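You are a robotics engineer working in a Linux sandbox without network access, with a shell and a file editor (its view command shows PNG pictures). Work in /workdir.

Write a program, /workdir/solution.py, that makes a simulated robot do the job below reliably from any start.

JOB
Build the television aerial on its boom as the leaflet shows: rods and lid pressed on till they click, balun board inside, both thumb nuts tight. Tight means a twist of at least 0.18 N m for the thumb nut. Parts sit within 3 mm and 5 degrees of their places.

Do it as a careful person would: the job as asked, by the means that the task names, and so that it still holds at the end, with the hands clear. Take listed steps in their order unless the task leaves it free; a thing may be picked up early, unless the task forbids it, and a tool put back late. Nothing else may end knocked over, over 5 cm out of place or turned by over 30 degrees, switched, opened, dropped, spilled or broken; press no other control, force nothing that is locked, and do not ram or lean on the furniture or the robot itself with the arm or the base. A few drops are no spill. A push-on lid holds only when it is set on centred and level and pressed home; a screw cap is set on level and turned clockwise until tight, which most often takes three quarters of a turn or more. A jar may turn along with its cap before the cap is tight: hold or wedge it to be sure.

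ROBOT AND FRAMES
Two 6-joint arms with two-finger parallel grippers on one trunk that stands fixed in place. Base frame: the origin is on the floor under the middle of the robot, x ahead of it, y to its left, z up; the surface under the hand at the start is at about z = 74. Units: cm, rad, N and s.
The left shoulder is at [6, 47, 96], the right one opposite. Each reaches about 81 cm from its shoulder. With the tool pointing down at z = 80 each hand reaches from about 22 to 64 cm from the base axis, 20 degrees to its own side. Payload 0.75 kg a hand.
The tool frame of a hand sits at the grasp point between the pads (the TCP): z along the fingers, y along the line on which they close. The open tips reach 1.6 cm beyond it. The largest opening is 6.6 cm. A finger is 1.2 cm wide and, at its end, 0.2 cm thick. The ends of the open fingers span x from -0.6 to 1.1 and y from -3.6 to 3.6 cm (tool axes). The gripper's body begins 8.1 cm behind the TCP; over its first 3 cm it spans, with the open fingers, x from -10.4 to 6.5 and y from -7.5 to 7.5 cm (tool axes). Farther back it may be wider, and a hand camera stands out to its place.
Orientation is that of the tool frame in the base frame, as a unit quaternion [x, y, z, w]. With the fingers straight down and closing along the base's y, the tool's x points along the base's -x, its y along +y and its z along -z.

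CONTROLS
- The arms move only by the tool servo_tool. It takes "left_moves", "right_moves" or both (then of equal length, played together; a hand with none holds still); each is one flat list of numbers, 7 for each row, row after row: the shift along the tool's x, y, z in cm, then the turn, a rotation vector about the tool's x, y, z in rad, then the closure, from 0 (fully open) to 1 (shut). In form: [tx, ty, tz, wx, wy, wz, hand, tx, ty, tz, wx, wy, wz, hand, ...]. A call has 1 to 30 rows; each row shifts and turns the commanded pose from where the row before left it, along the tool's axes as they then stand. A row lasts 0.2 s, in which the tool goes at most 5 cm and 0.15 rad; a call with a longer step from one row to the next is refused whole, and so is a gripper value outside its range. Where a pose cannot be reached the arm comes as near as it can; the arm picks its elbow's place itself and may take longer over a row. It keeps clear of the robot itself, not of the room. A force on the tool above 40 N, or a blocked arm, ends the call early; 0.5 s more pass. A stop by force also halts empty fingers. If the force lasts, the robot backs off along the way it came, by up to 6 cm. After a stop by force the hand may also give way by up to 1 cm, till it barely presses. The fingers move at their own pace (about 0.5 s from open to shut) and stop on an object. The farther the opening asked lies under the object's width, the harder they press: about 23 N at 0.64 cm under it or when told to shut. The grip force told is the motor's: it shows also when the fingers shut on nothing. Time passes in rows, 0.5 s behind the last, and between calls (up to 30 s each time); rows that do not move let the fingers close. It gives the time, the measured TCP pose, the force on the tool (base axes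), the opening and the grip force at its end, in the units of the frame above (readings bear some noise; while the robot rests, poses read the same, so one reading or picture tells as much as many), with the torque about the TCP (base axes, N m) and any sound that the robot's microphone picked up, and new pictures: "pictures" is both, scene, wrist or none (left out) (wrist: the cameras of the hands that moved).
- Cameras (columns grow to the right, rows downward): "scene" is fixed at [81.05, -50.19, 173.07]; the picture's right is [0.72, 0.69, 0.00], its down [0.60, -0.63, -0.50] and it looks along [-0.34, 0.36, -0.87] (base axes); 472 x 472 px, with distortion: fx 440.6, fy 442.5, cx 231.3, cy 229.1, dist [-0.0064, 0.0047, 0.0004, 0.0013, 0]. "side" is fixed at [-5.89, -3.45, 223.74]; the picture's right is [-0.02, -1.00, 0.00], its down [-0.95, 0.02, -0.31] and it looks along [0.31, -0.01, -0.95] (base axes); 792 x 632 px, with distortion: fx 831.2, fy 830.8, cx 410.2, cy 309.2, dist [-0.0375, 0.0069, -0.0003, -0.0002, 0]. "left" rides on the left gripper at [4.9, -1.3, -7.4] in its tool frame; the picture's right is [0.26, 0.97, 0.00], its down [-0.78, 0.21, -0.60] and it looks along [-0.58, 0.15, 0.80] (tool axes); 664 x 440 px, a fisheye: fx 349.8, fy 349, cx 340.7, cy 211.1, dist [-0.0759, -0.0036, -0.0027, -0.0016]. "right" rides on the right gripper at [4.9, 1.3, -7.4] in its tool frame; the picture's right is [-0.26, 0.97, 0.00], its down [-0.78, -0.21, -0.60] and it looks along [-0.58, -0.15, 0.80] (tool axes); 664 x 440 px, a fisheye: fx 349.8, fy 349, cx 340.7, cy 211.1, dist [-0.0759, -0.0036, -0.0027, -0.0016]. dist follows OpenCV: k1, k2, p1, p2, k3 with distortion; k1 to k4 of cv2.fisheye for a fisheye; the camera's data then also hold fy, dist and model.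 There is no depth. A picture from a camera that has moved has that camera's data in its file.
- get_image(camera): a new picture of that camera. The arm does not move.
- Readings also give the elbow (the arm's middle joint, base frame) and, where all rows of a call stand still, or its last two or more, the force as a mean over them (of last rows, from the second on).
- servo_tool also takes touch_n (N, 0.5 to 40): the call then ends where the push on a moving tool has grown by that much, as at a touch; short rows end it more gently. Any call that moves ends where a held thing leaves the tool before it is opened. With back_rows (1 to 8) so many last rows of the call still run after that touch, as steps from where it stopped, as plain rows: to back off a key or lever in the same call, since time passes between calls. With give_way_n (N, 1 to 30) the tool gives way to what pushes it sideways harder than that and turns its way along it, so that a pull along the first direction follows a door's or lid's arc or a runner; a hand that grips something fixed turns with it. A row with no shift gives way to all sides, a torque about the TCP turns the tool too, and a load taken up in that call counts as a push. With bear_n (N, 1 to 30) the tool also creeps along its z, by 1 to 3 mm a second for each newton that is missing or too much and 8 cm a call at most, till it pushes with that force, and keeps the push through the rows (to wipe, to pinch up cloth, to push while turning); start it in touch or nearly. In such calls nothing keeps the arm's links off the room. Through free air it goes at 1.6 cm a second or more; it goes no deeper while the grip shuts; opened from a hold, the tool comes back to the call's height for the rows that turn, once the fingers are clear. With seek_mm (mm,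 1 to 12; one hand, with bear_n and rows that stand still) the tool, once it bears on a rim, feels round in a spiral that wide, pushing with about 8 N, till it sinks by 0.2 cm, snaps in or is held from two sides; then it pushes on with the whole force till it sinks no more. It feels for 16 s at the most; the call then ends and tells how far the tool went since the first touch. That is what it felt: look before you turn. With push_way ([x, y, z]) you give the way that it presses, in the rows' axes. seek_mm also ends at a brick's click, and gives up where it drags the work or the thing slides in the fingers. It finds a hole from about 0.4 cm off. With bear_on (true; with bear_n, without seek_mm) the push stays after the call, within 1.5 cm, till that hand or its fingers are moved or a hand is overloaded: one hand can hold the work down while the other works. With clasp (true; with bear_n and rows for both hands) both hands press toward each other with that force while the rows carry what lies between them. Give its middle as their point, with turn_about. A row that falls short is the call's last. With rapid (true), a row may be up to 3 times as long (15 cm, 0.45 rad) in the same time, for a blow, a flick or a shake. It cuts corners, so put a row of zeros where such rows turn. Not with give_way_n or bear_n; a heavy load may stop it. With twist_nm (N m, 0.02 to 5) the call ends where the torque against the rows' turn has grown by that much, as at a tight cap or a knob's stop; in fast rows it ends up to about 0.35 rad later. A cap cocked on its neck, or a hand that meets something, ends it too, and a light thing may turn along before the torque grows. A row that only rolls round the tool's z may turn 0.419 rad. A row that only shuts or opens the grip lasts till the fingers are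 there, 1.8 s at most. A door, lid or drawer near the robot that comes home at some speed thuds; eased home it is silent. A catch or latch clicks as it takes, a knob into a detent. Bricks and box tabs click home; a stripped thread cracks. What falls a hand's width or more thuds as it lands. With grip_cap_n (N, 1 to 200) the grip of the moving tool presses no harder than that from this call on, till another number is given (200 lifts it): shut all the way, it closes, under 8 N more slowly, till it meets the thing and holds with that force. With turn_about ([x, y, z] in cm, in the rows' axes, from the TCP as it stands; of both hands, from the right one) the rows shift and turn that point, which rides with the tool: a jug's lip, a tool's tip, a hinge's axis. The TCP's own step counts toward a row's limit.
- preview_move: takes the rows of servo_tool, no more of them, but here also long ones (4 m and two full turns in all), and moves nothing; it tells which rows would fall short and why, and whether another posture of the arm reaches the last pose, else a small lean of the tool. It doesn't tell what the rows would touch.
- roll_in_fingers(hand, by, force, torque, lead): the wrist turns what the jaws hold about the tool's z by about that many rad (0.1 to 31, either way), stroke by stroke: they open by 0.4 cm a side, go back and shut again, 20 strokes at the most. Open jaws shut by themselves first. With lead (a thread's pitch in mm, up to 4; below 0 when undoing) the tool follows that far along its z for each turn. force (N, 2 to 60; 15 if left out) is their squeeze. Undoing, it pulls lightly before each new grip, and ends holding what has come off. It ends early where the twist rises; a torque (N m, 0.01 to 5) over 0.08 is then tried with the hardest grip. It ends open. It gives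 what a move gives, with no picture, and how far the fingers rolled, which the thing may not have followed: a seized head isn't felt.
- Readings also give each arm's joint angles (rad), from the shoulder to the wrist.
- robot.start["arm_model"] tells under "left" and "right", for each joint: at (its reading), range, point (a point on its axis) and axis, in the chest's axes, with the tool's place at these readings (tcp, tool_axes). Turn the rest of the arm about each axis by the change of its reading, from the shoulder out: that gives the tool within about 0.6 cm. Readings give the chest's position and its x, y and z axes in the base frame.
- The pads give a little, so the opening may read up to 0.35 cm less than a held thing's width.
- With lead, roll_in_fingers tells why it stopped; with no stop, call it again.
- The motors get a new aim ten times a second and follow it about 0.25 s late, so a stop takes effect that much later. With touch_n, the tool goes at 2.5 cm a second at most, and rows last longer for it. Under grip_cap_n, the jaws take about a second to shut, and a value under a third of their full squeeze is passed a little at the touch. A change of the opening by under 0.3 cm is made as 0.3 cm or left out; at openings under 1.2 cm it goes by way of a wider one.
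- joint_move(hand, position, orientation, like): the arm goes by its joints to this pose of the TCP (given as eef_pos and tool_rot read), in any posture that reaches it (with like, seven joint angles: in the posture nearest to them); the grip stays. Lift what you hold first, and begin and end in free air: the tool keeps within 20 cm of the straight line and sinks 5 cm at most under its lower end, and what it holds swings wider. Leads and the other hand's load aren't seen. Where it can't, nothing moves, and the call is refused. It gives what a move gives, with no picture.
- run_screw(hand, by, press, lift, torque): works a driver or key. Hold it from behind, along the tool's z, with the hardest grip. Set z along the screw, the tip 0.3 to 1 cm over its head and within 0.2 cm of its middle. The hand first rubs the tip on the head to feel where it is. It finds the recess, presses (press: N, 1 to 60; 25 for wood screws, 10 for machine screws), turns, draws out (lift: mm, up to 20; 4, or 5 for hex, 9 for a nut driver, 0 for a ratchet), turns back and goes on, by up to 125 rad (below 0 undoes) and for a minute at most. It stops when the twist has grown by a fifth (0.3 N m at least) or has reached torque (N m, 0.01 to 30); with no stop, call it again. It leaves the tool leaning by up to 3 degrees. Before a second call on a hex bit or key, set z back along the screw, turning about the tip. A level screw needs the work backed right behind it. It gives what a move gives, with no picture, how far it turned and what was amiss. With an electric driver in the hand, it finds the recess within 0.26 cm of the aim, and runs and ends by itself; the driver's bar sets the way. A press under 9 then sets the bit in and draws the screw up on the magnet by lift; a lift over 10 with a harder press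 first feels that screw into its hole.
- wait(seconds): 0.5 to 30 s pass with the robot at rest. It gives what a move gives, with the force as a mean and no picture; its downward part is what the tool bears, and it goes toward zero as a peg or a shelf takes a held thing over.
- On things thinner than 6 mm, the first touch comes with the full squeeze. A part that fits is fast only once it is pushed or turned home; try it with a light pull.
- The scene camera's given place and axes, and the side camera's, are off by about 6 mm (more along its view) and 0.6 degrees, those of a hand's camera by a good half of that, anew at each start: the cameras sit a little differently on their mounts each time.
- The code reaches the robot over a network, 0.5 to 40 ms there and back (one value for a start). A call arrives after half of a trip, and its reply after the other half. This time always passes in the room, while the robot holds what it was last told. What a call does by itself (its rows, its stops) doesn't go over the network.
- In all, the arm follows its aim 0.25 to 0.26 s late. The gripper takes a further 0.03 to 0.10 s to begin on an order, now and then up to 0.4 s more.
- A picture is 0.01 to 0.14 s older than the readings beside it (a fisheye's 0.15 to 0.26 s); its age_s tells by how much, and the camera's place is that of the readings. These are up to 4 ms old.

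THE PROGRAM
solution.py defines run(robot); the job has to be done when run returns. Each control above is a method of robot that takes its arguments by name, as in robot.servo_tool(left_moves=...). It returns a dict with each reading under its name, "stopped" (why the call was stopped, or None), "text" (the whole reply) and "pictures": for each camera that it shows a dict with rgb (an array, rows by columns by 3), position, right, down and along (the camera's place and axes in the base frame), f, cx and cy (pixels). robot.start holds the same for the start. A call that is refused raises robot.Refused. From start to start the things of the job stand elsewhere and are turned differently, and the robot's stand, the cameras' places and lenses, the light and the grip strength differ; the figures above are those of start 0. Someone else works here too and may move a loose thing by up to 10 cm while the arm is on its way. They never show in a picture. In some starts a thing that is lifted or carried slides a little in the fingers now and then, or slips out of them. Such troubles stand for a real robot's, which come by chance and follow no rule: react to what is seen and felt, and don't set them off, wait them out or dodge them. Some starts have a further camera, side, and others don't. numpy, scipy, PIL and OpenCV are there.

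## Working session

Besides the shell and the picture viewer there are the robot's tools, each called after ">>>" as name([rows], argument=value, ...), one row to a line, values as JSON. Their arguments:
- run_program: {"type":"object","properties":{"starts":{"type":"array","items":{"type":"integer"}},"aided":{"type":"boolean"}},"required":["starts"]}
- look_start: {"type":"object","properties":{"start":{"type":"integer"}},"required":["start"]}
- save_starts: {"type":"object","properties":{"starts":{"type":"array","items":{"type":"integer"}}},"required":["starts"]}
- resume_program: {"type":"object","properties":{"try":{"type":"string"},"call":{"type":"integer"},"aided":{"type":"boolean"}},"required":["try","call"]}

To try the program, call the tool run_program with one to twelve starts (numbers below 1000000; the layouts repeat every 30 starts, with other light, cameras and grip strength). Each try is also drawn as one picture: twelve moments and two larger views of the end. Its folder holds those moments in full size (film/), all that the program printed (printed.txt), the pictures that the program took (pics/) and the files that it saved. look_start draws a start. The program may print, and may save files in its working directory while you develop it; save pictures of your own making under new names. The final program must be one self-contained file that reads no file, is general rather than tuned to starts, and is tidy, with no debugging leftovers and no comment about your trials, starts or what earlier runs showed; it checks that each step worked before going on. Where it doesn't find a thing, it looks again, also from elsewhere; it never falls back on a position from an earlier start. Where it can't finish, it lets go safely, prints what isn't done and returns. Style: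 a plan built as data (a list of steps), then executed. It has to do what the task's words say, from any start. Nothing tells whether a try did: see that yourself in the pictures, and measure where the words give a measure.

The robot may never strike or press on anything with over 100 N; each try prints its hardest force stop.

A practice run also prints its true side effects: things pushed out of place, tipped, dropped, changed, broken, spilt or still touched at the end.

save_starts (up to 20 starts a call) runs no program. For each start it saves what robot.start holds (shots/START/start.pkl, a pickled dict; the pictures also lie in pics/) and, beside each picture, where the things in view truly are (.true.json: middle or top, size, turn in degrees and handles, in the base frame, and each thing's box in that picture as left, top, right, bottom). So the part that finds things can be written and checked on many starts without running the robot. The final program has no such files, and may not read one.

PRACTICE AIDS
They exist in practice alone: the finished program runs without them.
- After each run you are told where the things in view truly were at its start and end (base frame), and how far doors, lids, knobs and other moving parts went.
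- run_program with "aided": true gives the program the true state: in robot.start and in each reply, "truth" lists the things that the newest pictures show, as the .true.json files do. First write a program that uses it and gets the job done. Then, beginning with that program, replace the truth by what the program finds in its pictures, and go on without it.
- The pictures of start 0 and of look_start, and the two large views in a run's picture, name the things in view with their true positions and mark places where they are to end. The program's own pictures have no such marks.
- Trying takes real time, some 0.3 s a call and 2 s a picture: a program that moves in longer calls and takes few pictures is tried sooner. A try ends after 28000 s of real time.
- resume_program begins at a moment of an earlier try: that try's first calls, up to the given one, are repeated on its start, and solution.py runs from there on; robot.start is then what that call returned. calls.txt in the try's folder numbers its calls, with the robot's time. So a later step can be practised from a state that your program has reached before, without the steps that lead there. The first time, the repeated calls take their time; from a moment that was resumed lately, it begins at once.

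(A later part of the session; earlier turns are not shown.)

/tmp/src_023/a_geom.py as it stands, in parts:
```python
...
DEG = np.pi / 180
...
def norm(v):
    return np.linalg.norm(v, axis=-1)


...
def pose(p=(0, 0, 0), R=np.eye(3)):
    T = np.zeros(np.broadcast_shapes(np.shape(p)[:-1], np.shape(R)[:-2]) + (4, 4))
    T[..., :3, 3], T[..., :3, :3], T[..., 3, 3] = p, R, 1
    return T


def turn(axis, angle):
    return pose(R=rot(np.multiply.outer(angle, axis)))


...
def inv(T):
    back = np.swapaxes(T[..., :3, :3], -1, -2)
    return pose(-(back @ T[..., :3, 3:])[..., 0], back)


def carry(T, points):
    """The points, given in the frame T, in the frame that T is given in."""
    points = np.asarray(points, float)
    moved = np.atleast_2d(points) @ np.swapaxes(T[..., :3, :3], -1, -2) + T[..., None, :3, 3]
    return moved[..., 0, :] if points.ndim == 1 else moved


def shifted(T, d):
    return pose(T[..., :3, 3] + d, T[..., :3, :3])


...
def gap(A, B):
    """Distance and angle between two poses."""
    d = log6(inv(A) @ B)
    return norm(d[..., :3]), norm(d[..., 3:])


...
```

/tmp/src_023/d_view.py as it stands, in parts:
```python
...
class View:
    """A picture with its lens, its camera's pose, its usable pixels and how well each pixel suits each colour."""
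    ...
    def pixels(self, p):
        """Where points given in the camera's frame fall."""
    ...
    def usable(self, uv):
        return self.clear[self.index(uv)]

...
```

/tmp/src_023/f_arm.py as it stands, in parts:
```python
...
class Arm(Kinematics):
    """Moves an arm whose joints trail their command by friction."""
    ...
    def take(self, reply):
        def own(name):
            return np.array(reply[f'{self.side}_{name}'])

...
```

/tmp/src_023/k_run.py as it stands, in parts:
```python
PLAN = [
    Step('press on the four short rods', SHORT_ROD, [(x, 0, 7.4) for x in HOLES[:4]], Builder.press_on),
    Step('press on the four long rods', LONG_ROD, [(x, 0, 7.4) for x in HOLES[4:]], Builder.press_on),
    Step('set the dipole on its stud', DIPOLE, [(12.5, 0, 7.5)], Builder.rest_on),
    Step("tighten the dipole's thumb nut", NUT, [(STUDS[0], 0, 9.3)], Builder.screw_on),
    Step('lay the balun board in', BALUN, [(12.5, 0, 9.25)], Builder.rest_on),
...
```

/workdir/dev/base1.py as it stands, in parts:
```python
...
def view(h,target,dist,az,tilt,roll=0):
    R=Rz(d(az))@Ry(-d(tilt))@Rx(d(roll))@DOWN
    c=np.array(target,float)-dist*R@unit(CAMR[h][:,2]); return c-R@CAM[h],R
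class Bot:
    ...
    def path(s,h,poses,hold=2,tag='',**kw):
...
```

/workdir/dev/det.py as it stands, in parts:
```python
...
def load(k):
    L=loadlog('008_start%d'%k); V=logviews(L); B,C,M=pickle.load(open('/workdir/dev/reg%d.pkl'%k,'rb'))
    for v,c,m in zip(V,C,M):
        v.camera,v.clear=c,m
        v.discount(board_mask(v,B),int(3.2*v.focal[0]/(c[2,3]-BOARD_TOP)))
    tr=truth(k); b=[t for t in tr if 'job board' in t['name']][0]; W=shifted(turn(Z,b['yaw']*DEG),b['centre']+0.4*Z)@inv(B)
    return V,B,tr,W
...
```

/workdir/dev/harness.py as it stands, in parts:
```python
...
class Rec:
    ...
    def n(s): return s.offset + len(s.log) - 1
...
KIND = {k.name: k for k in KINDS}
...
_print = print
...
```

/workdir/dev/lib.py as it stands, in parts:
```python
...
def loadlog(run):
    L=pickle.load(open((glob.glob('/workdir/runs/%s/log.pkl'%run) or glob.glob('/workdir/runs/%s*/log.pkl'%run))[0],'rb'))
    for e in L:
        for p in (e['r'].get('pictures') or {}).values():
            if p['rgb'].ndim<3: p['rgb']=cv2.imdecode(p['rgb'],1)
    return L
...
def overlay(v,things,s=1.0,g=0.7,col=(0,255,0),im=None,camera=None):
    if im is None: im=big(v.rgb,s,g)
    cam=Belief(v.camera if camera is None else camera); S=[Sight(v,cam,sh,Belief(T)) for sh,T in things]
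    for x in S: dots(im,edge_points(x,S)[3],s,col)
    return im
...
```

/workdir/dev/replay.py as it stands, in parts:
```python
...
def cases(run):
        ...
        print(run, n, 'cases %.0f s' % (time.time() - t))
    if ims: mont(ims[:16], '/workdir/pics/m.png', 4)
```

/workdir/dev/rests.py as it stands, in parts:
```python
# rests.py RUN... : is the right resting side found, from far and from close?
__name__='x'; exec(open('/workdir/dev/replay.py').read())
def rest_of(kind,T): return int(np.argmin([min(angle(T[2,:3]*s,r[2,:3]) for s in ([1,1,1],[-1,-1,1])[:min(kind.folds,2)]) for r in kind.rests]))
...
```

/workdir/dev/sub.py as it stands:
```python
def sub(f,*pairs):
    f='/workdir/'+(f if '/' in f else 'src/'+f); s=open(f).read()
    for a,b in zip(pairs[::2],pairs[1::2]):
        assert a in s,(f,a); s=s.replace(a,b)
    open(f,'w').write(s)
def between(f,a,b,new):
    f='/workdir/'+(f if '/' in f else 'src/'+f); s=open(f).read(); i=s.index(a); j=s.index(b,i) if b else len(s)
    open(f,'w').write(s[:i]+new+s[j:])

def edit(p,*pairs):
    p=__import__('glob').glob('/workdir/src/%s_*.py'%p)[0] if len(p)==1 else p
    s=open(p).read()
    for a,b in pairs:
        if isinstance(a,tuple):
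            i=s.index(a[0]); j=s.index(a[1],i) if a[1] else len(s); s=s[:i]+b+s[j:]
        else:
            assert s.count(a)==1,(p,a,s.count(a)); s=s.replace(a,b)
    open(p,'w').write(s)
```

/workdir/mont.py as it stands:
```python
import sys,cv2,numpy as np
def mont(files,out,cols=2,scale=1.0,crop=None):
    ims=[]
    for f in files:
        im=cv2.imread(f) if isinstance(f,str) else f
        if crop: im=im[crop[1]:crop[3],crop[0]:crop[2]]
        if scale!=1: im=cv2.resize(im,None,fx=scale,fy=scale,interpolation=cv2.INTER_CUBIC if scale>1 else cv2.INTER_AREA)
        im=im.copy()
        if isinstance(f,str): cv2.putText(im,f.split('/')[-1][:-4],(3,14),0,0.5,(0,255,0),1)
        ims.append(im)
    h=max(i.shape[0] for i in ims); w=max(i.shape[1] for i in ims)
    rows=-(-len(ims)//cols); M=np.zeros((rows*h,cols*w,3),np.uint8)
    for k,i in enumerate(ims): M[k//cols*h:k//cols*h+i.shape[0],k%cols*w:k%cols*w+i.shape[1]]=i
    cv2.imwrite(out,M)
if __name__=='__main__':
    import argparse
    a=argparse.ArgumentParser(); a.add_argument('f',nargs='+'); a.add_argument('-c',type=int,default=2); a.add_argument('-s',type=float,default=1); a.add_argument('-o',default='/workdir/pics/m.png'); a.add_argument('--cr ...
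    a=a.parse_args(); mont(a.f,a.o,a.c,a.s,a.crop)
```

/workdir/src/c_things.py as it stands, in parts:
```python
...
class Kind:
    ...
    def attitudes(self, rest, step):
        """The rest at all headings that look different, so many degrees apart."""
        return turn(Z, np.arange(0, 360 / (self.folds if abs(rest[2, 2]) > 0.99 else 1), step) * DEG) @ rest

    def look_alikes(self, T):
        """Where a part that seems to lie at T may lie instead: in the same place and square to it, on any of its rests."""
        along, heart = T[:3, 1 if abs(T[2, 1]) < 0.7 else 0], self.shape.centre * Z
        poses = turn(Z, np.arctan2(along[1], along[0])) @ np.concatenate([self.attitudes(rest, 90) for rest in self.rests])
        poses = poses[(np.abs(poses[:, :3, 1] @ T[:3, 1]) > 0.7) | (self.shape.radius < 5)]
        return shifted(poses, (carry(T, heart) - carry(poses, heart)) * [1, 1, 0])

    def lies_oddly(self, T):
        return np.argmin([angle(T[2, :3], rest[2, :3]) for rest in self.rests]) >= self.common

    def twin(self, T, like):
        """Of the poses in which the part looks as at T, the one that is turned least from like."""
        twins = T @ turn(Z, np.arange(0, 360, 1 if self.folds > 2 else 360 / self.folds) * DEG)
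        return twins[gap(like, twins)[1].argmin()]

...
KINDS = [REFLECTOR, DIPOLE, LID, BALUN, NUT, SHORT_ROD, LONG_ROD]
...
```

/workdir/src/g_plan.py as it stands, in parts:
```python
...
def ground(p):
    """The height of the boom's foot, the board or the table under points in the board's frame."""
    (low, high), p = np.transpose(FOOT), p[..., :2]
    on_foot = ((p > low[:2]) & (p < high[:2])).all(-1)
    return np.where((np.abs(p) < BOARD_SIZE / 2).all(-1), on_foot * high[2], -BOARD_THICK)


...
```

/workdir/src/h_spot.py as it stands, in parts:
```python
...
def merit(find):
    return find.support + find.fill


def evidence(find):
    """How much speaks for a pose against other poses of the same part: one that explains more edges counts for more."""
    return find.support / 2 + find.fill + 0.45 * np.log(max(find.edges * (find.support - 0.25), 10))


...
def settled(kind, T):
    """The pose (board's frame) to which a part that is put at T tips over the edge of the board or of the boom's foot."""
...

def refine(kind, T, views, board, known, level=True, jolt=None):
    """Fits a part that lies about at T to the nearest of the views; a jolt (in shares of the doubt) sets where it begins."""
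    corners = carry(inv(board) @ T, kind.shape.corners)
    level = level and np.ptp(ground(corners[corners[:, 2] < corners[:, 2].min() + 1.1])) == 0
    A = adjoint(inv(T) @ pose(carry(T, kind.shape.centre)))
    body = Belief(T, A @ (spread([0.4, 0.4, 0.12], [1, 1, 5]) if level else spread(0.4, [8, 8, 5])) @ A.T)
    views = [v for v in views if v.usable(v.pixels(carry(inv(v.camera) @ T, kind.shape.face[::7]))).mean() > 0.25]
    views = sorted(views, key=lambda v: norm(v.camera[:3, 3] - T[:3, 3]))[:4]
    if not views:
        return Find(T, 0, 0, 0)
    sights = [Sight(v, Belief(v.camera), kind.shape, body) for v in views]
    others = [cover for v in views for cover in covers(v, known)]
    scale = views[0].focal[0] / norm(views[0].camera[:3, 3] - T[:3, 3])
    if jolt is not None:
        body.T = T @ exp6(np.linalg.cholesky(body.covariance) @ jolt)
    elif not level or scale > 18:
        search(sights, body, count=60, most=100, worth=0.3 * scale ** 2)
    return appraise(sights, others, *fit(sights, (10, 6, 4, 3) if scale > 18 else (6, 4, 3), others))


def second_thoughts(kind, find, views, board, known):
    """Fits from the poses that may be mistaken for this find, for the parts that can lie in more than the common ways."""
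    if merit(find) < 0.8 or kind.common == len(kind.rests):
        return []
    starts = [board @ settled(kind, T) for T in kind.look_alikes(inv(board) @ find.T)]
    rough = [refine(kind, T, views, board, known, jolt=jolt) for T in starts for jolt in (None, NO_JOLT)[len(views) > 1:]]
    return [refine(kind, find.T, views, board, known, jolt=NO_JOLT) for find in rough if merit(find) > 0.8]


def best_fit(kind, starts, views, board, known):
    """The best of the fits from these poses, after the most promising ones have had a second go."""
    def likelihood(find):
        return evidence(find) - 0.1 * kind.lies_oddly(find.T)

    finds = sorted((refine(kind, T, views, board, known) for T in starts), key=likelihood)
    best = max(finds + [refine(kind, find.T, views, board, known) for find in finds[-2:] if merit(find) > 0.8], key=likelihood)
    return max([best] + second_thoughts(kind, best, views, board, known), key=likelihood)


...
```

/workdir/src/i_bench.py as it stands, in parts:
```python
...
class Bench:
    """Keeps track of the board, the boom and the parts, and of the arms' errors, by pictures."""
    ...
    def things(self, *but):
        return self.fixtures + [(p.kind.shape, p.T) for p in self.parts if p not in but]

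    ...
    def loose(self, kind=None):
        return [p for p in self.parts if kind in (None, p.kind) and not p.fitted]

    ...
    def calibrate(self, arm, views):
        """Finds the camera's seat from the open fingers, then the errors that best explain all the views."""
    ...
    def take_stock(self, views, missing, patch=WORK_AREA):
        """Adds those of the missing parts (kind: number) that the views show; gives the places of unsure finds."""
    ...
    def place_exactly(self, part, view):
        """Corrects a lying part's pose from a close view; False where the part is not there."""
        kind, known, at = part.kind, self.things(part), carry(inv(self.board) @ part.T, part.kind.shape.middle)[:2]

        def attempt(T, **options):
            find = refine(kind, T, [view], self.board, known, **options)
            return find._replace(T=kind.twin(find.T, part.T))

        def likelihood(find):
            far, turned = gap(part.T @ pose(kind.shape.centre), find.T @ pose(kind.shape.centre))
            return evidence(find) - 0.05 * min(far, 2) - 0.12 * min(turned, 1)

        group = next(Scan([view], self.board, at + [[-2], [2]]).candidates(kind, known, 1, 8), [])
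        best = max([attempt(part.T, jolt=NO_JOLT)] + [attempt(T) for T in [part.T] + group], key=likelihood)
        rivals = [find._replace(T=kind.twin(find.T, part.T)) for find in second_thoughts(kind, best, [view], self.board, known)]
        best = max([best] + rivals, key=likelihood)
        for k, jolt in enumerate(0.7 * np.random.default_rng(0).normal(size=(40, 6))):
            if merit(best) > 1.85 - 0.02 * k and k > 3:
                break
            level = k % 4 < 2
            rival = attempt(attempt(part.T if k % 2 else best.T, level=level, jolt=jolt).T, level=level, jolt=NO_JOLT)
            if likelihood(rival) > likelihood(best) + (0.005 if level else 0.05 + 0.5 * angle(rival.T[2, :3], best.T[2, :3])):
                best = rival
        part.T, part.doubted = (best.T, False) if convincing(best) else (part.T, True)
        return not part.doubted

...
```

```bash
cd /workdir && export OMP_NUM_THREADS=1 && cat > dev/resurvey.py <<'EOF'
# resurvey.py RUN... : redo the survey from logged pictures and compare with what the run had at its first pick
exec(open('/workdir/dev/lib.py').read())
for run in sys.argv[1:]:
    L=loadlog(run); t=time.time()
    class R: start=L[0]['r']
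    arms={s:Arm(R,s) for s in('left','right')}; bench=Bench(R.start['pictures']['scene']); own={s:[] for s in arms}
    for i,e in enumerate(L[1:],1):
        for s,p in (e['r'].get('pictures') or {}).items():
            if s in arms:
                arms[s].take(e['r']); v=View(p); v.q,v.opening=arms[s].q,arms[s].width; own[s].append(v)
            else: bench=max(bench,Bench(p),key=lambda b:b.certainty)
        if any('stock' in n.get('say','') for n in e['notes']): break
    for s in arms: bench.calibrate(arms[s],own[s])
    t1=time.time(); hints=bench.take_stock(own['left']+own['right'],{k:sum(len(s.seats) for s in PLAN if s.kind is k) for k in KINDS})
    old=pickle.load(open(glob.glob('/workdir/runs/%s/states.pkl'%run)[0],'rb')); N=next(n for e in L[i:] for n in e['notes'] if 'things' in n); out=[]
    for p in bench.parts:
        Ts=[T for k,T in N['things'] if k==p.kind.name]; T=min(Ts,key=lambda T:gap(T,p.T)[0]); c=pose(p.kind.shape.centre); d=gap(T@c,p.kind.twin(p.T,T)@c)
        if d[0]>.3 or d[1]>8*DEG: out.append('%s %.1f %.0f'%(p.kind.name,d[0],d[1]/DEG))
    _print(run,len(bench.parts),'was',len(N['things']),out,'%.0f + %.0f s'%(t1-t,time.time()-t1),flush=True)
EOF
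timeout 570 python dev/resurvey.py 023_start43 023_start44 023_start46 023_start47 023_start48 023_start49 023_start50 023_start53 > /tmp/a.txt 2>&1 & timeout 570 python dev/resurvey.py 019_start2 019_start10 019_start12 019_start16 020_start34 020_start35 020_start39 020_start42 > /tmp/b.txt 2>&1; wait; cat /tmp/a.txt; echo; cat /tmp/b.txt
```

```text
023_start43 14 was 14 [] 9 + 24 s
023_start44 14 was 14 [] 10 + 25 s
023_start46 14 was 14 [] 8 + 24 s
023_start47 14 was 14 [] 8 + 16 s
023_start48 14 was 14 ['thumb nut 0.2 13'] 8 + 16 s
023_start49 14 was 14 [] 8 + 25 s
023_start50 13 was 13 [] 10 + 23 s
Traceback (most recent call last):
  File "/workdir/dev/resurvey.py", line 17, in <module>
    Ts=[T for k,T in N['things'] if k==p.kind.name]; T=min(Ts,key=lambda T:gap(T,p.T)[0]); c=pose(p.kind.shape.centre); d=gap(T@c,p.kind.twin(p.T,T)@c)
                                                       ~~~^^^^^^^^^^^^^^^^^^^^^^^^^^^^^^^
ValueError: min() iterable argument is empty

019_start2 13 was 13 [] 10 + 19 s
019_start10 14 was 14 [] 9 + 20 s
019_start12 14 was 14 [] 9 + 22 s
019_start16 12 was 12 [] 9 + 21 s
020_start34 14 was 14 [] 8 + 15 s
020_start35 14 was 14 [] 8 + 19 s
020_start39 14 was 14 [] 8 + 22 s
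020_start42 13 was 13 [] 11 + 22 s
```

```bash
cd /workdir && export OMP_NUM_THREADS=1 && (timeout 570 python dev/bex.py 1 019_start2 019_start10 019_start12 019_start16 > /tmp/a.txt 2>&1 & timeout 570 python dev/replay.py exact 023_start44 023_start46 023_start47 023_start48 023_start49 023_start50 020_start34 020_start35 020_start39 020_start42 > /tmp/b.txt 2>&1; wait); cat /tmp/a.txt; echo; cut -c1-200 /tmp/b.txt
```

```text
019_start2 856 reflector  [  0.69 278.09   0.91] ['True 2.2 0']
019_start2 894 thumb nut off [ 0.91 49.07  0.75] ['True 5.9 10']
019_start10 674 reflector  [  0.71 271.47   0.89] ['True 3.3 3']
019_start16 59 long rod off [  0.9  100.94   0.58] ['True 3.0 5']
019_start16 65 long rod off [  0.88 100.31   0.67] ['True 3.2 2', 'True 3.3 2']
019_start16 159 short rod no reference [  0.27 133.53   0.26]
019_start16 322 long rod off [  0.9  128.23   0.79] ['True 2.4 1', 'True 2.1 1']
bad 8 of 198 time 0.40

023_start44 36 long rod True [-1.1 -0.3 0.9|-0.9 0.1 -1.1] sup 0.87 fill 0.93 | was   exact True [0.3 2.4 -0.2|0.4 1.4 0.1] sup 0.86 fill 0.93 n 165
023_start44 72 short rod True [0.2 0.6 -1.5|0.8 -1.1 -0.1] sup 0.66 fill 0.90 | was   exact True [-4.6 -1.7 -0.6|0.3 -0.7 -1.9] sup 0.66 fill 0.90 n 116
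023_start44 36 cases 29 s
023_start46 64 short rod True [-0.5 -0.4 -0.9|-0.2 1.0 0.1] sup 0.88 fill 0.95 | was   exact True [-0.4 1.0 -1.1|0.1 0.1 -0.2] sup 0.88 fill 0.94 n 99
023_start46 135 short rod True [0.5 -0.2 0.2|-0.5 -0.9 -3.7] sup 0.67 fill 0.87 | was   exact True [-2.2 -0.7 -0.3|1.0 0.5 1.4] sup 0.68 fill 0.86 n 99
023_start46 285 long rod True [-1.0 0.4 -1.7|1.3 4.5 0.6] sup 0.76 fill 0.89 | was   exact True [1.1 -1.9 -2.2|-0.1 -0.3 0.2] sup 0.73 fill 0.89 n 155
023_start46 318 long rod False [0.0 0.0 0.0|0.0 0.0 0.0] sup 0.00 fill 0.00 | was 0.00 n 0 press on the four long rods: the long rod is not where it lay
023_start46 432 thumb nut True [0.9 -1.3 -0.0|-2.4 -1.5 -0.5] sup 0.92 fill 0.85 | was   exact True [0.8 1.3 0.1|2.8 -2.2 0.5] sup 0.93 fill 0.85 n 45
023_start46 571 reflector True [0.1 -0.6 3.4|0.3 -0.4 -0.0] sup 0.72 fill 0.90 | was   exact True [-0.7 0.2 1.4|0.6 -0.1 0.1] sup 0.69 fill 0.91 n 275
023_start46 36 cases 25 s
023_start47 221 long rod True [-0.0 0.4 -1.0|0.4 -0.2 -0.1] sup 0.78 fill 0.95 | was   exact True [-0.7 -0.3 -1.1|-0.2 0.7 -0.7] sup 0.81 fill 0.95 n 122
023_start47 317 long rod True [-0.1 -0.6 1.0|-0.2 0.0 -0.0] sup 0.90 fill 0.95 | was   exact True [-0.1 1.2 -2.8|0.1 -0.6 -0.3] sup 0.89 fill 0.96 n 119
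023_start47 32 cases 22 s
023_start48 64 short rod True [0.1 -0.4 0.8|-0.0 0.3 3.4] sup 0.68 fill 0.88 | was   exact True [-3.7 0.7 -0.6|0.3 -0.4 -2.1] sup 0.69 fill 0.88 n 117
023_start48 86 short rod False [0.0 0.0 0.0|0.0 0.0 0.0] sup 0.00 fill 0.05 | was  n 118 press on the four short rods: the short rod is not where it lay
023_start48 263 long rod True [-0.4 1.4 0.5|0.4 0.5 0.2] sup 0.92 fill 0.91 | was   exact True [0.2 -1.9 -0.6|-1.2 -0.2 -0.8] sup 0.92 fill 0.91 n 90
023_start48 463 thumb nut True [-4.8 0.5 -1.2|2.8 2.6 -0.1] sup 0.80 fill 0.93 | was   exact True [7.3 2.0 2.3|-4.2 -9.3 -0.2] sup 0.85 fill 0.95 n 75
023_start48 38 cases 27 s
023_start49 282 long rod True [-1.9 2.2 1.3|-0.5 0.6 -0.8] sup 0.81 fill 0.92 | was tly PICK long rod right at [ 59. -25.] lean 0 0 w 2.6 to [37. -5. 76.]
023_start49 313 long rod True [-0.2 -0.5 1.1|-0.2 0.4 -0.0] sup 0.89 fill 0.96 | was   exact True [-0.0 0.6 -2.8|-0.0 -1.2 -0.6] sup 0.91 fill 0.96 n 122
023_start49 367 long rod True [0.5 0.7 -1.0|0.5 -0.2 0.2] sup 0.74 fill 0.93 | was ly PICK long rod right at [ 35. -37.] lean 10 9 w 1.8 to [48. -5. 82.]
023_start49 380 long rod True [0.1 9.4 70.5|-164.0 1.3 -3.3] sup 0.53 fill 0.84 | was  PICK long rod right at [ 33. -37.] lean 9 0 w 0.8 to [ 36. -29.  75.]
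023_start49 382 long rod True [5.0 2.3 12.3|-172.5 4.3 13.9] sup 0.46 fill 0.70 | was y PICK long rod right at [ 31. -38.] lean 45 49 w 2.6 to [35. -1. 76.]
023_start49 390 long rod True [1.1 -0.1 0.3|0.2 -0.1 -0.7] sup 0.77 fill 0.90 | was   exact True [-1.5 0.7 -0.2|0.4 1.5 0.1] sup 0.77 fill 0.90 n 168
023_start49 610 lid True [0.0 0.8 -0.0|2.3 0.0 0.4] sup 0.98 fill 0.99 | was   exact True [-0.8 -0.5 1.3|0.0 -0.3 0.5] sup 0.99 fill 0.99 n 119
023_start49 41 cases 29 s
023_start50 198 short rod True [1.6 0.1 0.6|0.7 -1.7 -1.3] sup 0.92 fill 0.93 | was   exact True [-1.1 -0.7 -1.0|-1.3 2.9 -0.7] sup 0.92 fill 0.92 n 164
023_start50 459 thumb nut True [0.0 -0.0 0.0|-0.0 -0.0 0.0] sup 0.31 fill 0.79 | was   exact True [-2.6 -0.0 -0.0|0.8 0.5 0.1] sup 0.33 fill 0.79 n 59
023_start50 33 cases 23 s
020_start34 195 short rod False [0.0 0.0 0.0|0.0 0.0 0.0] sup 0.00 fill 0.00 | was 00 n 0 press on the four short rods: the short rod is not where it lay
020_start34 45 cases 28 s
020_start35 298 long rod False [0.0 0.0 0.0|0.0 0.0 0.0] sup 0.03 fill 0.16 | was 16 n 153 press on the four long rods: the long rod is not where it lay
020_start35 304 long rod True [0.6 0.6 -1.3|1.2 0.2 0.6] sup 0.75 fill 0.90 | was   exact True [-0.3 0.1 -0.9|0.4 0.6 0.4] sup 0.75 fill 0.90 n 163
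020_start35 629 thumb nut True [5.2 -5.6 3.3|-9.7 -8.7 0.5] sup 0.95 fill 0.88 | was PICK thumb nut right at [34.  2.] lean 15 0 w 2.56 to [ 48. -25.  84.]
020_start35 35 cases 26 s
020_start39 44 long rod True [-0.6 -1.0 0.2|-0.0 -0.2 -0.7] sup 0.85 fill 0.86 | was   exact True [1.4 1.0 -0.8|1.2 -1.7 0.6] sup 0.85 fill 0.86 n 102
020_start39 201 short rod False [0.0 0.0 0.0|0.0 0.0 0.0] sup 0.11 fill 0.12 | was  n 166 press on the four short rods: the short rod is not where it lay
020_start39 235 short rod True [0.1 -0.8 1.9|-0.3 0.6 0.1] sup 0.79 fill 0.62 | was   exact True [-1.0 1.8 -3.5|-0.0 -0.5 0.0] sup 0.85 fill 0.62 n 118
020_start39 378 long rod True [0.2 -0.8 1.8|-0.2 0.3 0.5] sup 0.70 fill 0.63 | was   exact True [-0.6 1.8 -3.0|0.1 0.2 0.5] sup 0.61 fill 0.64 n 125
020_start39 498 long rod True [0.0 -0.0 0.0|-0.0 0.0 -0.0] sup 0.81 fill 0.52 | was   exact True [-1.2 0.6 -0.8|0.0 0.6 -0.2] sup 0.81 fill 0.52 n 125
020_start39 36 cases 32 s
020_start42 342 long rod True [-0.2 0.7 1.6|0.5 0.1 0.0] sup 0.90 fill 0.64 | was   exact True [0.1 -0.7 -3.5|-0.4 -0.8 -0.2] sup 0.94 fill 0.65 n 119
020_start42 425 long rod True [-1.5 1.2 0.2|0.0 0.1 0.4] sup 0.77 fill 0.83 | was   exact True [2.3 -2.9 -0.4|0.1 -0.1 -0.3] sup 0.77 fill 0.84 n 112
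020_start42 603 balun board False [0.0 0.0 0.0|0.0 0.0 0.0] sup 0.04 fill 0.13 | was 0.13 n 100 lay the balun board in: the balun board is not where it lay
020_start42 628 balun board False [0.0 0.0 0.0|0.0 0.0 0.0] sup 0.13 fill 0.28 | was  0.28 n 97 lay the balun board in: the balun board is not where it lay
020_start42 779 thumb nut True [-22.5 -0.1 20.7|-10.3 85.9 -9.9] sup 0.82 fill 0.98 | was CK thumb nut right at [ 27. -26.] lean 15 9 w 2.56 to [ 35. -29.  76.]
020_start42 38 cases 34 s
```

```bash
cd /workdir && export OMP_NUM_THREADS=1 && awk '$1>=360 && $1<=392' runs/023_start49/trace.txt | cut -c1-150; awk '$1>=770 && $1<=800' runs/020_start42/trace.txt | cut -c1-150; cat > dev/cmpx.py <<'EOF'
# cmpx.py RUN:call,... : logged close fit (yellow) against the present code's (magenta)
__name__='x'; exec(open('/workdir/dev/replay.py').read())
ims=[]
for a in sys.argv[1:]:
    run,calls=a.split(':'); calls=list(map(int,calls.split(',')))
    for i,N,v,arm,bench,said in cases(run):
        if i in calls and 'part' in N:
            kind=KIND[N['part'][0]]; part=min(bench.loose(kind),key=lambda p:gap(p.T,N['part'][1])[0]); T0=part.T; ok=bench.place_exactly(part,v)
            for T,c in((N['part'][1],(0,255,255)),(part.T,(255,0,255))):
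                f=refine(kind,T,[v],bench.board,bench.things(part),jolt=NO_JOLT); im=overlay(v,[(kind.shape,T)],1.2,col=c)[:400,60:740].copy(); cv2.putText(im,'%s %d %s e%.2f'%(run,i,np.round(f[1:],2),evidence(f)),(5,20),0,.5,(255,255,255),2); ims.append(im)
mont(ims,'/workdir/pics/m.png',2)
EOF
python dev/cmpx.py 023_start49:380,382 020_start42:779 020_start35:629
```

```text
361 718   hold [-0.5 -0.1 -0.1|0.4 0.8 -0.2] sup 0.91 fill 0.88 n 183 w 2.51
365 723 PICK long rod right at [ 35. -35.] lean 9 9 w 1.8 to [48. -5. 82.]
367 729   exact True [29.5 1.8 -16.7|0.7 0.4 -0.9] sup 0.74 fill 0.93 n 120
367 729 press on the four long rods: the long rod lies differently
367 729 PICK long rod right at [ 35. -37.] lean 10 9 w 1.8 to [48. -5. 82.]
369 732   exact True [0.4 0.8 -0.8|0.5 -1.1 0.0] sup 0.79 fill 0.95 n 124
377 740 press on the four long rods: missed the long rod
377 740 PICK long rod right at [ 36. -38.] lean 1 0 w 1.8 to [48. -5. 82.]
380 749   exact True [-6.8 -24.2 -2.0|-9.6 5.0 1.2] sup 0.32 fill 0.82 n 136
380 749 press on the four long rods: the long rod lies differently
380 749 PICK long rod right at [ 33. -37.] lean 9 0 w 0.8 to [ 36. -29.  75.]
382 758   exact True [9.0 -22.5 34.5|-166.8 -3.7 -13.8] sup 0.53 fill 0.79 n 138
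382 758 press on the four long rods: the long rod lies differently
382 758 PICK long rod right at [ 31. -38.] lean 45 49 w 2.6 to [35. -1. 76.]
384 771   exact True [-31.7 21.6 2.0|53.5 68.5 -57.3] sup 0.86 fill 0.89 n 179
384 771 press on the four long rods: the long rod lies differently
384 771 press on the four long rods: no way to bring a long rod to its place
388 789 stock 14
388 789 PICK long rod right at [ 29. -35.] lean 10 9 w 2.6 to [ 40. -40.  76.]
390 801   exact True [-1.5 0.7 -0.2|0.4 1.5 0.1] sup 0.77 fill 0.90 n 168
770 1505 above [-0.2 0.5 20.7|0.2 0.0 -0.1]
771 1507 below [-0.2 1.6 14.7|0.4 -0.0 -0.0] [0.3 0.3 0.8]
773 1510 press 2 [0.2 0.5 -0.6|0.1 -0.1 0.1] [0.54, 0.99, 5.33]
776 1513 FITTED [-0.7 1.0 -0.2|0.5 0.2 0.1] (np.float64(0.8366166321702452), np.float64(274.5319889320233), np.float64(0.9316566732717967))
776 1513 PICK thumb nut right at [ 27. -27.] lean 19 19 w 2.56 to [ 35. -28.  76.]
779 1529   exact True [-0.3 3.6 4.3|12.5 5.4 0.1] sup 0.52 fill 0.94 n 64
779 1529 tighten the reflector's thumb nut: the thumb nut lies differently
779 1529 PICK thumb nut right at [ 27. -26.] lean 15 9 w 2.56 to [ 35. -29.  76.]
782 1540   exact True [-23.4 -0.1 20.4|-2.0 85.1 -0.1] sup 0.93 fill 0.92 n 79
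782 1540 tighten the reflector's thumb nut: the thumb nut lies differently
782 1540 PICK thumb nut right at [ 28. -24.] lean 10 9 w 2.56 to [ 51. -31.  78.]
784 1552   exact True [0.5 -0.7 0.1|-0.9 -0.1 0.2] sup 0.77 fill 0.81 n 83
792 1565   hold [-0.2 0.1 1.0|0.2 0.3 -0.0] sup 0.90 fill 0.97 n 100 w 2.42
796 1570 PICK thumb nut right at [ 51. -31.] lean 39 50 w 2.56 to [ 39. -36.  76.]
798 1580   exact True [1.1 -0.6 -0.1|0.1 1.6 0.4] sup 0.90 fill 0.90 n 75
```

View /workdir/pics/m.png

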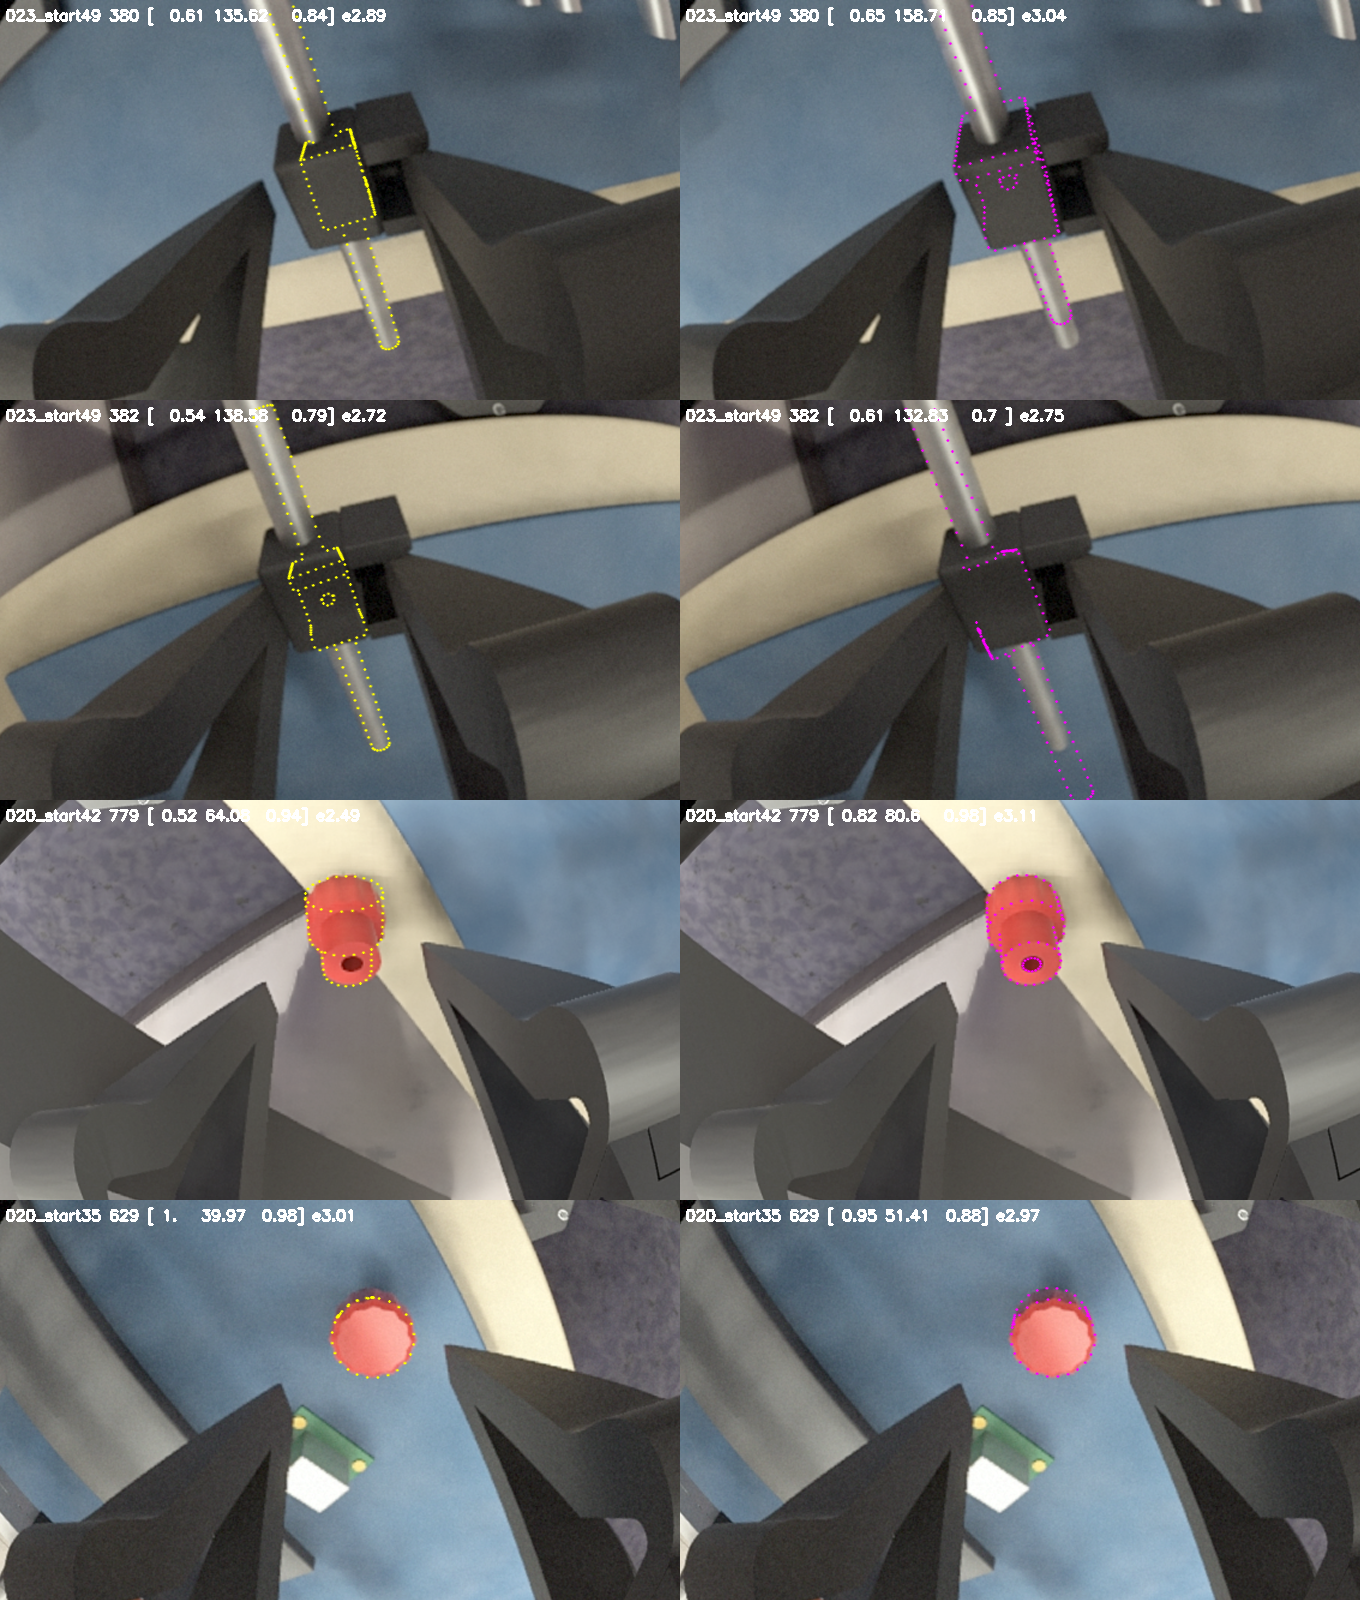

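```bash
cd /workdir && export OMP_NUM_THREADS=1 && python - <<'EOF'
import sys; sys.path.append('dev')
from sub import edit
edit('c',(('    def look_alikes(','    def lies_oddly'),'''    def look_alikes(self, T, eye):
        """Where a part that seems to lie at T may lie instead: on any of its rests, square to T and on the same line of sight."""
        along, heart = T[:3, 1 if abs(T[2, 1]) < 0.7 else 0], self.shape.middle * Z
        poses = turn(Z, np.arctan2(along[1], along[0])) @ np.concatenate([self.attitudes(rest, 90) for rest in self.rests])
        poses = poses[(np.abs(poses[:, :3, 1] @ T[:3, 1]) > 0.7) | (self.shape.radius < 5)]
        seen, hearts = carry(T, heart), carry(poses, heart)
        hearts_seen = seen + np.outer(hearts[:, 2] + ground(seen) - seen[2], (eye - seen) / (eye - seen)[2])
        return shifted(poses, (hearts_seen - hearts) * [1, 1, 0])

'''))
edit('h',(('def second_thoughts(','def best_fit('),'''def second_thoughts(kind, find, views, board, known):
    """Fits from the poses that may be mistaken for this find."""
    if merit(find) < 0.8:
        return []
    eye = carry(inv(board), np.mean([view.camera[:3, 3] for view in nearest(kind, find.T, views)], axis=0))
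    starts = [board @ settled(kind, T) for T in kind.look_alikes(inv(board) @ find.T, eye)]
    rough = [refine(kind, T, views, board, known, jolt=jolt) for T in starts for jolt in (None, NO_JOLT)[len(views) > 1:]]
    return [refine(kind, find.T, views, board, known, jolt=NO_JOLT) for find in sorted(rough, key=evidence)[-4:]]


'''),("""    views = [v for v in views if v.usable(v.pixels(carry(inv(v.camera) @ T, kind.shape.face[::7]))).mean() > 0.25]
    views = sorted(views, key=lambda v: norm(v.camera[:3, 3] - T[:3, 3]))[:4]
""","""    views = nearest(kind, T, views)
"""),("def refine(kind,",'''def nearest(kind, T, views):
    """The few nearest of the views that show a part at T."""
    views = [v for v in views if v.usable(v.pixels(carry(inv(v.camera) @ T, kind.shape.face[::7]))).mean() > 0.25]
    return sorted(views, key=lambda v: norm(v.camera[:3, 3] - T[:3, 3]))[:4]


def refine(kind,'''),("    if merit(find) < 0.8:\n        return []\n    eye = carry(inv(board), np.mean([view.camera[:3, 3] for view in nearest(kind, find.T, views)], axis=0))",
"    eyes = [view.camera[:3, 3] for view in nearest(kind, find.T, views)]\n    if merit(find) < 0.8 or not eyes:\n        return []"),
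("kind.look_alikes(inv(board) @ find.T, eye)","kind.look_alikes(inv(board) @ find.T, carry(inv(board), np.mean(eyes, 0)))"))
edit('i',("def likelihood(find):\n            far, turned = gap(part.T @","def likelihood(find, worth=evidence):\n            far, turned = gap(part.T @"),("return evidence(find) - 0.05","return worth(find) - 0.05"),
("if likelihood(rival) > likelihood(best) +","if likelihood(rival, merit) > likelihood(best, merit) +"))
EOF
python dev/cmpx.py 023_start49:380,382,384 020_start42:779 020_start35:629; (timeout 550 python dev/rests.py 024_start51 > /tmp/r51.txt 2>&1 & timeout 550 python dev/rests.py 024_start52 > /tmp/r52.txt 2>&1; wait); cat /tmp/r51.txt /tmp/r52.txt
```

```text
024_start51 36 lid 0 close ['0 0/0 0.98', '0 0/0 0.98', '0 0/0 0.98', '0 0/0 0.98'] 3.1 s
024_start51 48 lid 0 close ['0 0/0 1.00', '0 0/0 1.00', '0 0/0 1.00', '0 0/0 1.00'] 3.5 s
024_start51 63 lid 2 FAR [(2, '0.6 1', [0.96, 154.55, 0.87])] 1.8 s
024_start51 66 lid 2 close ['2 0/0 0.93', '2 0/0 0.93', '2 0/0 0.93', '2 0/0 0.93'] 3.1 s
024_start51 245 dipole 0 close ['0 0/0 0.84', 'X1 30/179 0.16', '0 0/0 0.84'] 4.9 s
024_start51 258 dipole 2 close ['2 34/180 0.53', '2 0/0 0.82', '2 0/0 0.82'] 4.4 s
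024_start51 273 dipole 1 FAR [(1, '1.7 2', [0.62, 363.29, 0.83])] 3.8 s
024_start51 278 dipole 1 close ['1 0/0 0.83', '1 0/0 0.83', '1 0/0 0.83'] 3.9 s
024_start51 294 dipole 2 close ['2 0/0 0.90', '2 0/0 0.90', '2 0/0 0.90'] 3.7 s
024_start51 307 dipole 0 FAR [(0, '0.8 1', [0.47, 593.69, 0.72])] 4.8 s
024_start51 312 reflector 0 close ['0 0/0 0.63', '0 0/0 0.63', '0 0/0 0.63', '0 0/0 0.63'] 9.3 s
024_start51 326 reflector 1 FAR [(1, '98.6 180', [0.68, 399.66, 0.77])] 2.1 s
024_start51 330 reflector 1 close ['1 81/2 0.53', '1 3/2 0.41', '2 85/148 0.45', '3 108/134 0.31'] 12.0 s
024_start51 344 reflector 0 FAR [] 1.4 s
024_start52 41 lid 0 close ['0 0/0 1.00', '0 0/0 1.00', '0 0/0 1.00', '0 0/0 1.00'] 3.6 s
024_start52 53 lid 2 FAR [(2, '27.5 179', [0.97, 158.41, 0.89])] 2.7 s
024_start52 55 lid 2 close ['2 0/0 0.98', '2 0/0 0.98', '2 0/0 0.98', '2 0/0 0.98'] 3.3 s
024_start52 70 lid 1 FAR [(0, '23.2 179', [0.96, 122.92, 0.96])] 2.5 s
024_start52 72 lid 1 close ['0 26/180 0.97', '1 0/0 0.96', '1 0/0 0.96', '1 0/0 0.96'] 3.5 s
024_start52 86 lid 1 close ['0 26/180 0.66', '1 0/0 0.74', '1 0/1 0.72', '1 0/0 0.71'] 3.5 s
024_start52 101 lid 3 FAR [(3, '26.2 180', [0.84, 137.13, 0.87])] 2.3 s
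024_start52 103 lid 3 close ['3 26/180 0.79', '3 26/180 0.84', '3 26/180 0.84', '3 0/0 1.00'] 3.6 s
024_start52 119 lid 0 FAR [(0, '1.9 0', [0.99, 123.22, 0.9])] 3.4 s
024_start52 121 dipole 0 close ['0 0/0 0.90', '0 0/0 0.91', '0 0/0 0.90'] 3.6 s
024_start52 133 dipole 0 close ['0 0/0 0.78', '0 14/176 0.61', '0 0/0 0.78'] 6.2 s
024_start52 145 dipole 2 close ['2 0/0 0.42', '2 0/0 0.42', '2 0/0 0.43'] 5.5 s
024_start52 164 dipole 1 FAR [(1, '1.8 1', [0.87, 515.17, 0.9])] 4.0 s
024_start52 166 dipole 1 close ['1 0/0 0.60', '1 0/0 0.60', '1 0/0 0.60'] 4.9 s
024_start52 176 dipole 2 close ['2 0/0 0.85', '2 0/0 0.85', '2 0/0 0.85'] 3.2 s
024_start52 188 dipole 0 FAR [(0, '1.7 1', [0.86, 620.24, 0.9])] 4.1 s
024_start52 191 reflector 0 close ['0 0/0 0.70', '0 0/0 0.70', '0 0/0 0.70', '0 0/0 0.70'] 8.5 s
024_start52 207 reflector 1 FAR [(1, '97.8 180', [0.59, 843.65, 0.85])] 4.4 s
024_start52 209 reflector 1 close ['3 103/135 0.41', '1 0/0 0.68', '3 102/135 0.35', '3 85/180 0.26'] 13.6 s
024_start52 224 reflector 0 FAR [(0, '1.7 1', [0.78, 592.47, 0.95])] 4.3 s
024_start52 226 reflector 0 close ['0 0/0 0.41', '0 0/0 0.38', '0 0/0 0.38', '0 0/0 0.38'] 4.5 s
024_start52 242 reflector 2 FAR [(3, '113.2 179', [0.64, 735.33, 0.83])] 3.5 s
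024_start52 244 reflector 2 close ['2 13/4 0.75', '2 13/4 0.75', '2 13/4 0.75', '2 13/4 0.75'] 3.8 s
024_start52 259 reflector 0 FAR [(0, '3.2 0', [0.79, 551.68, 0.99])] 2.5 s
```

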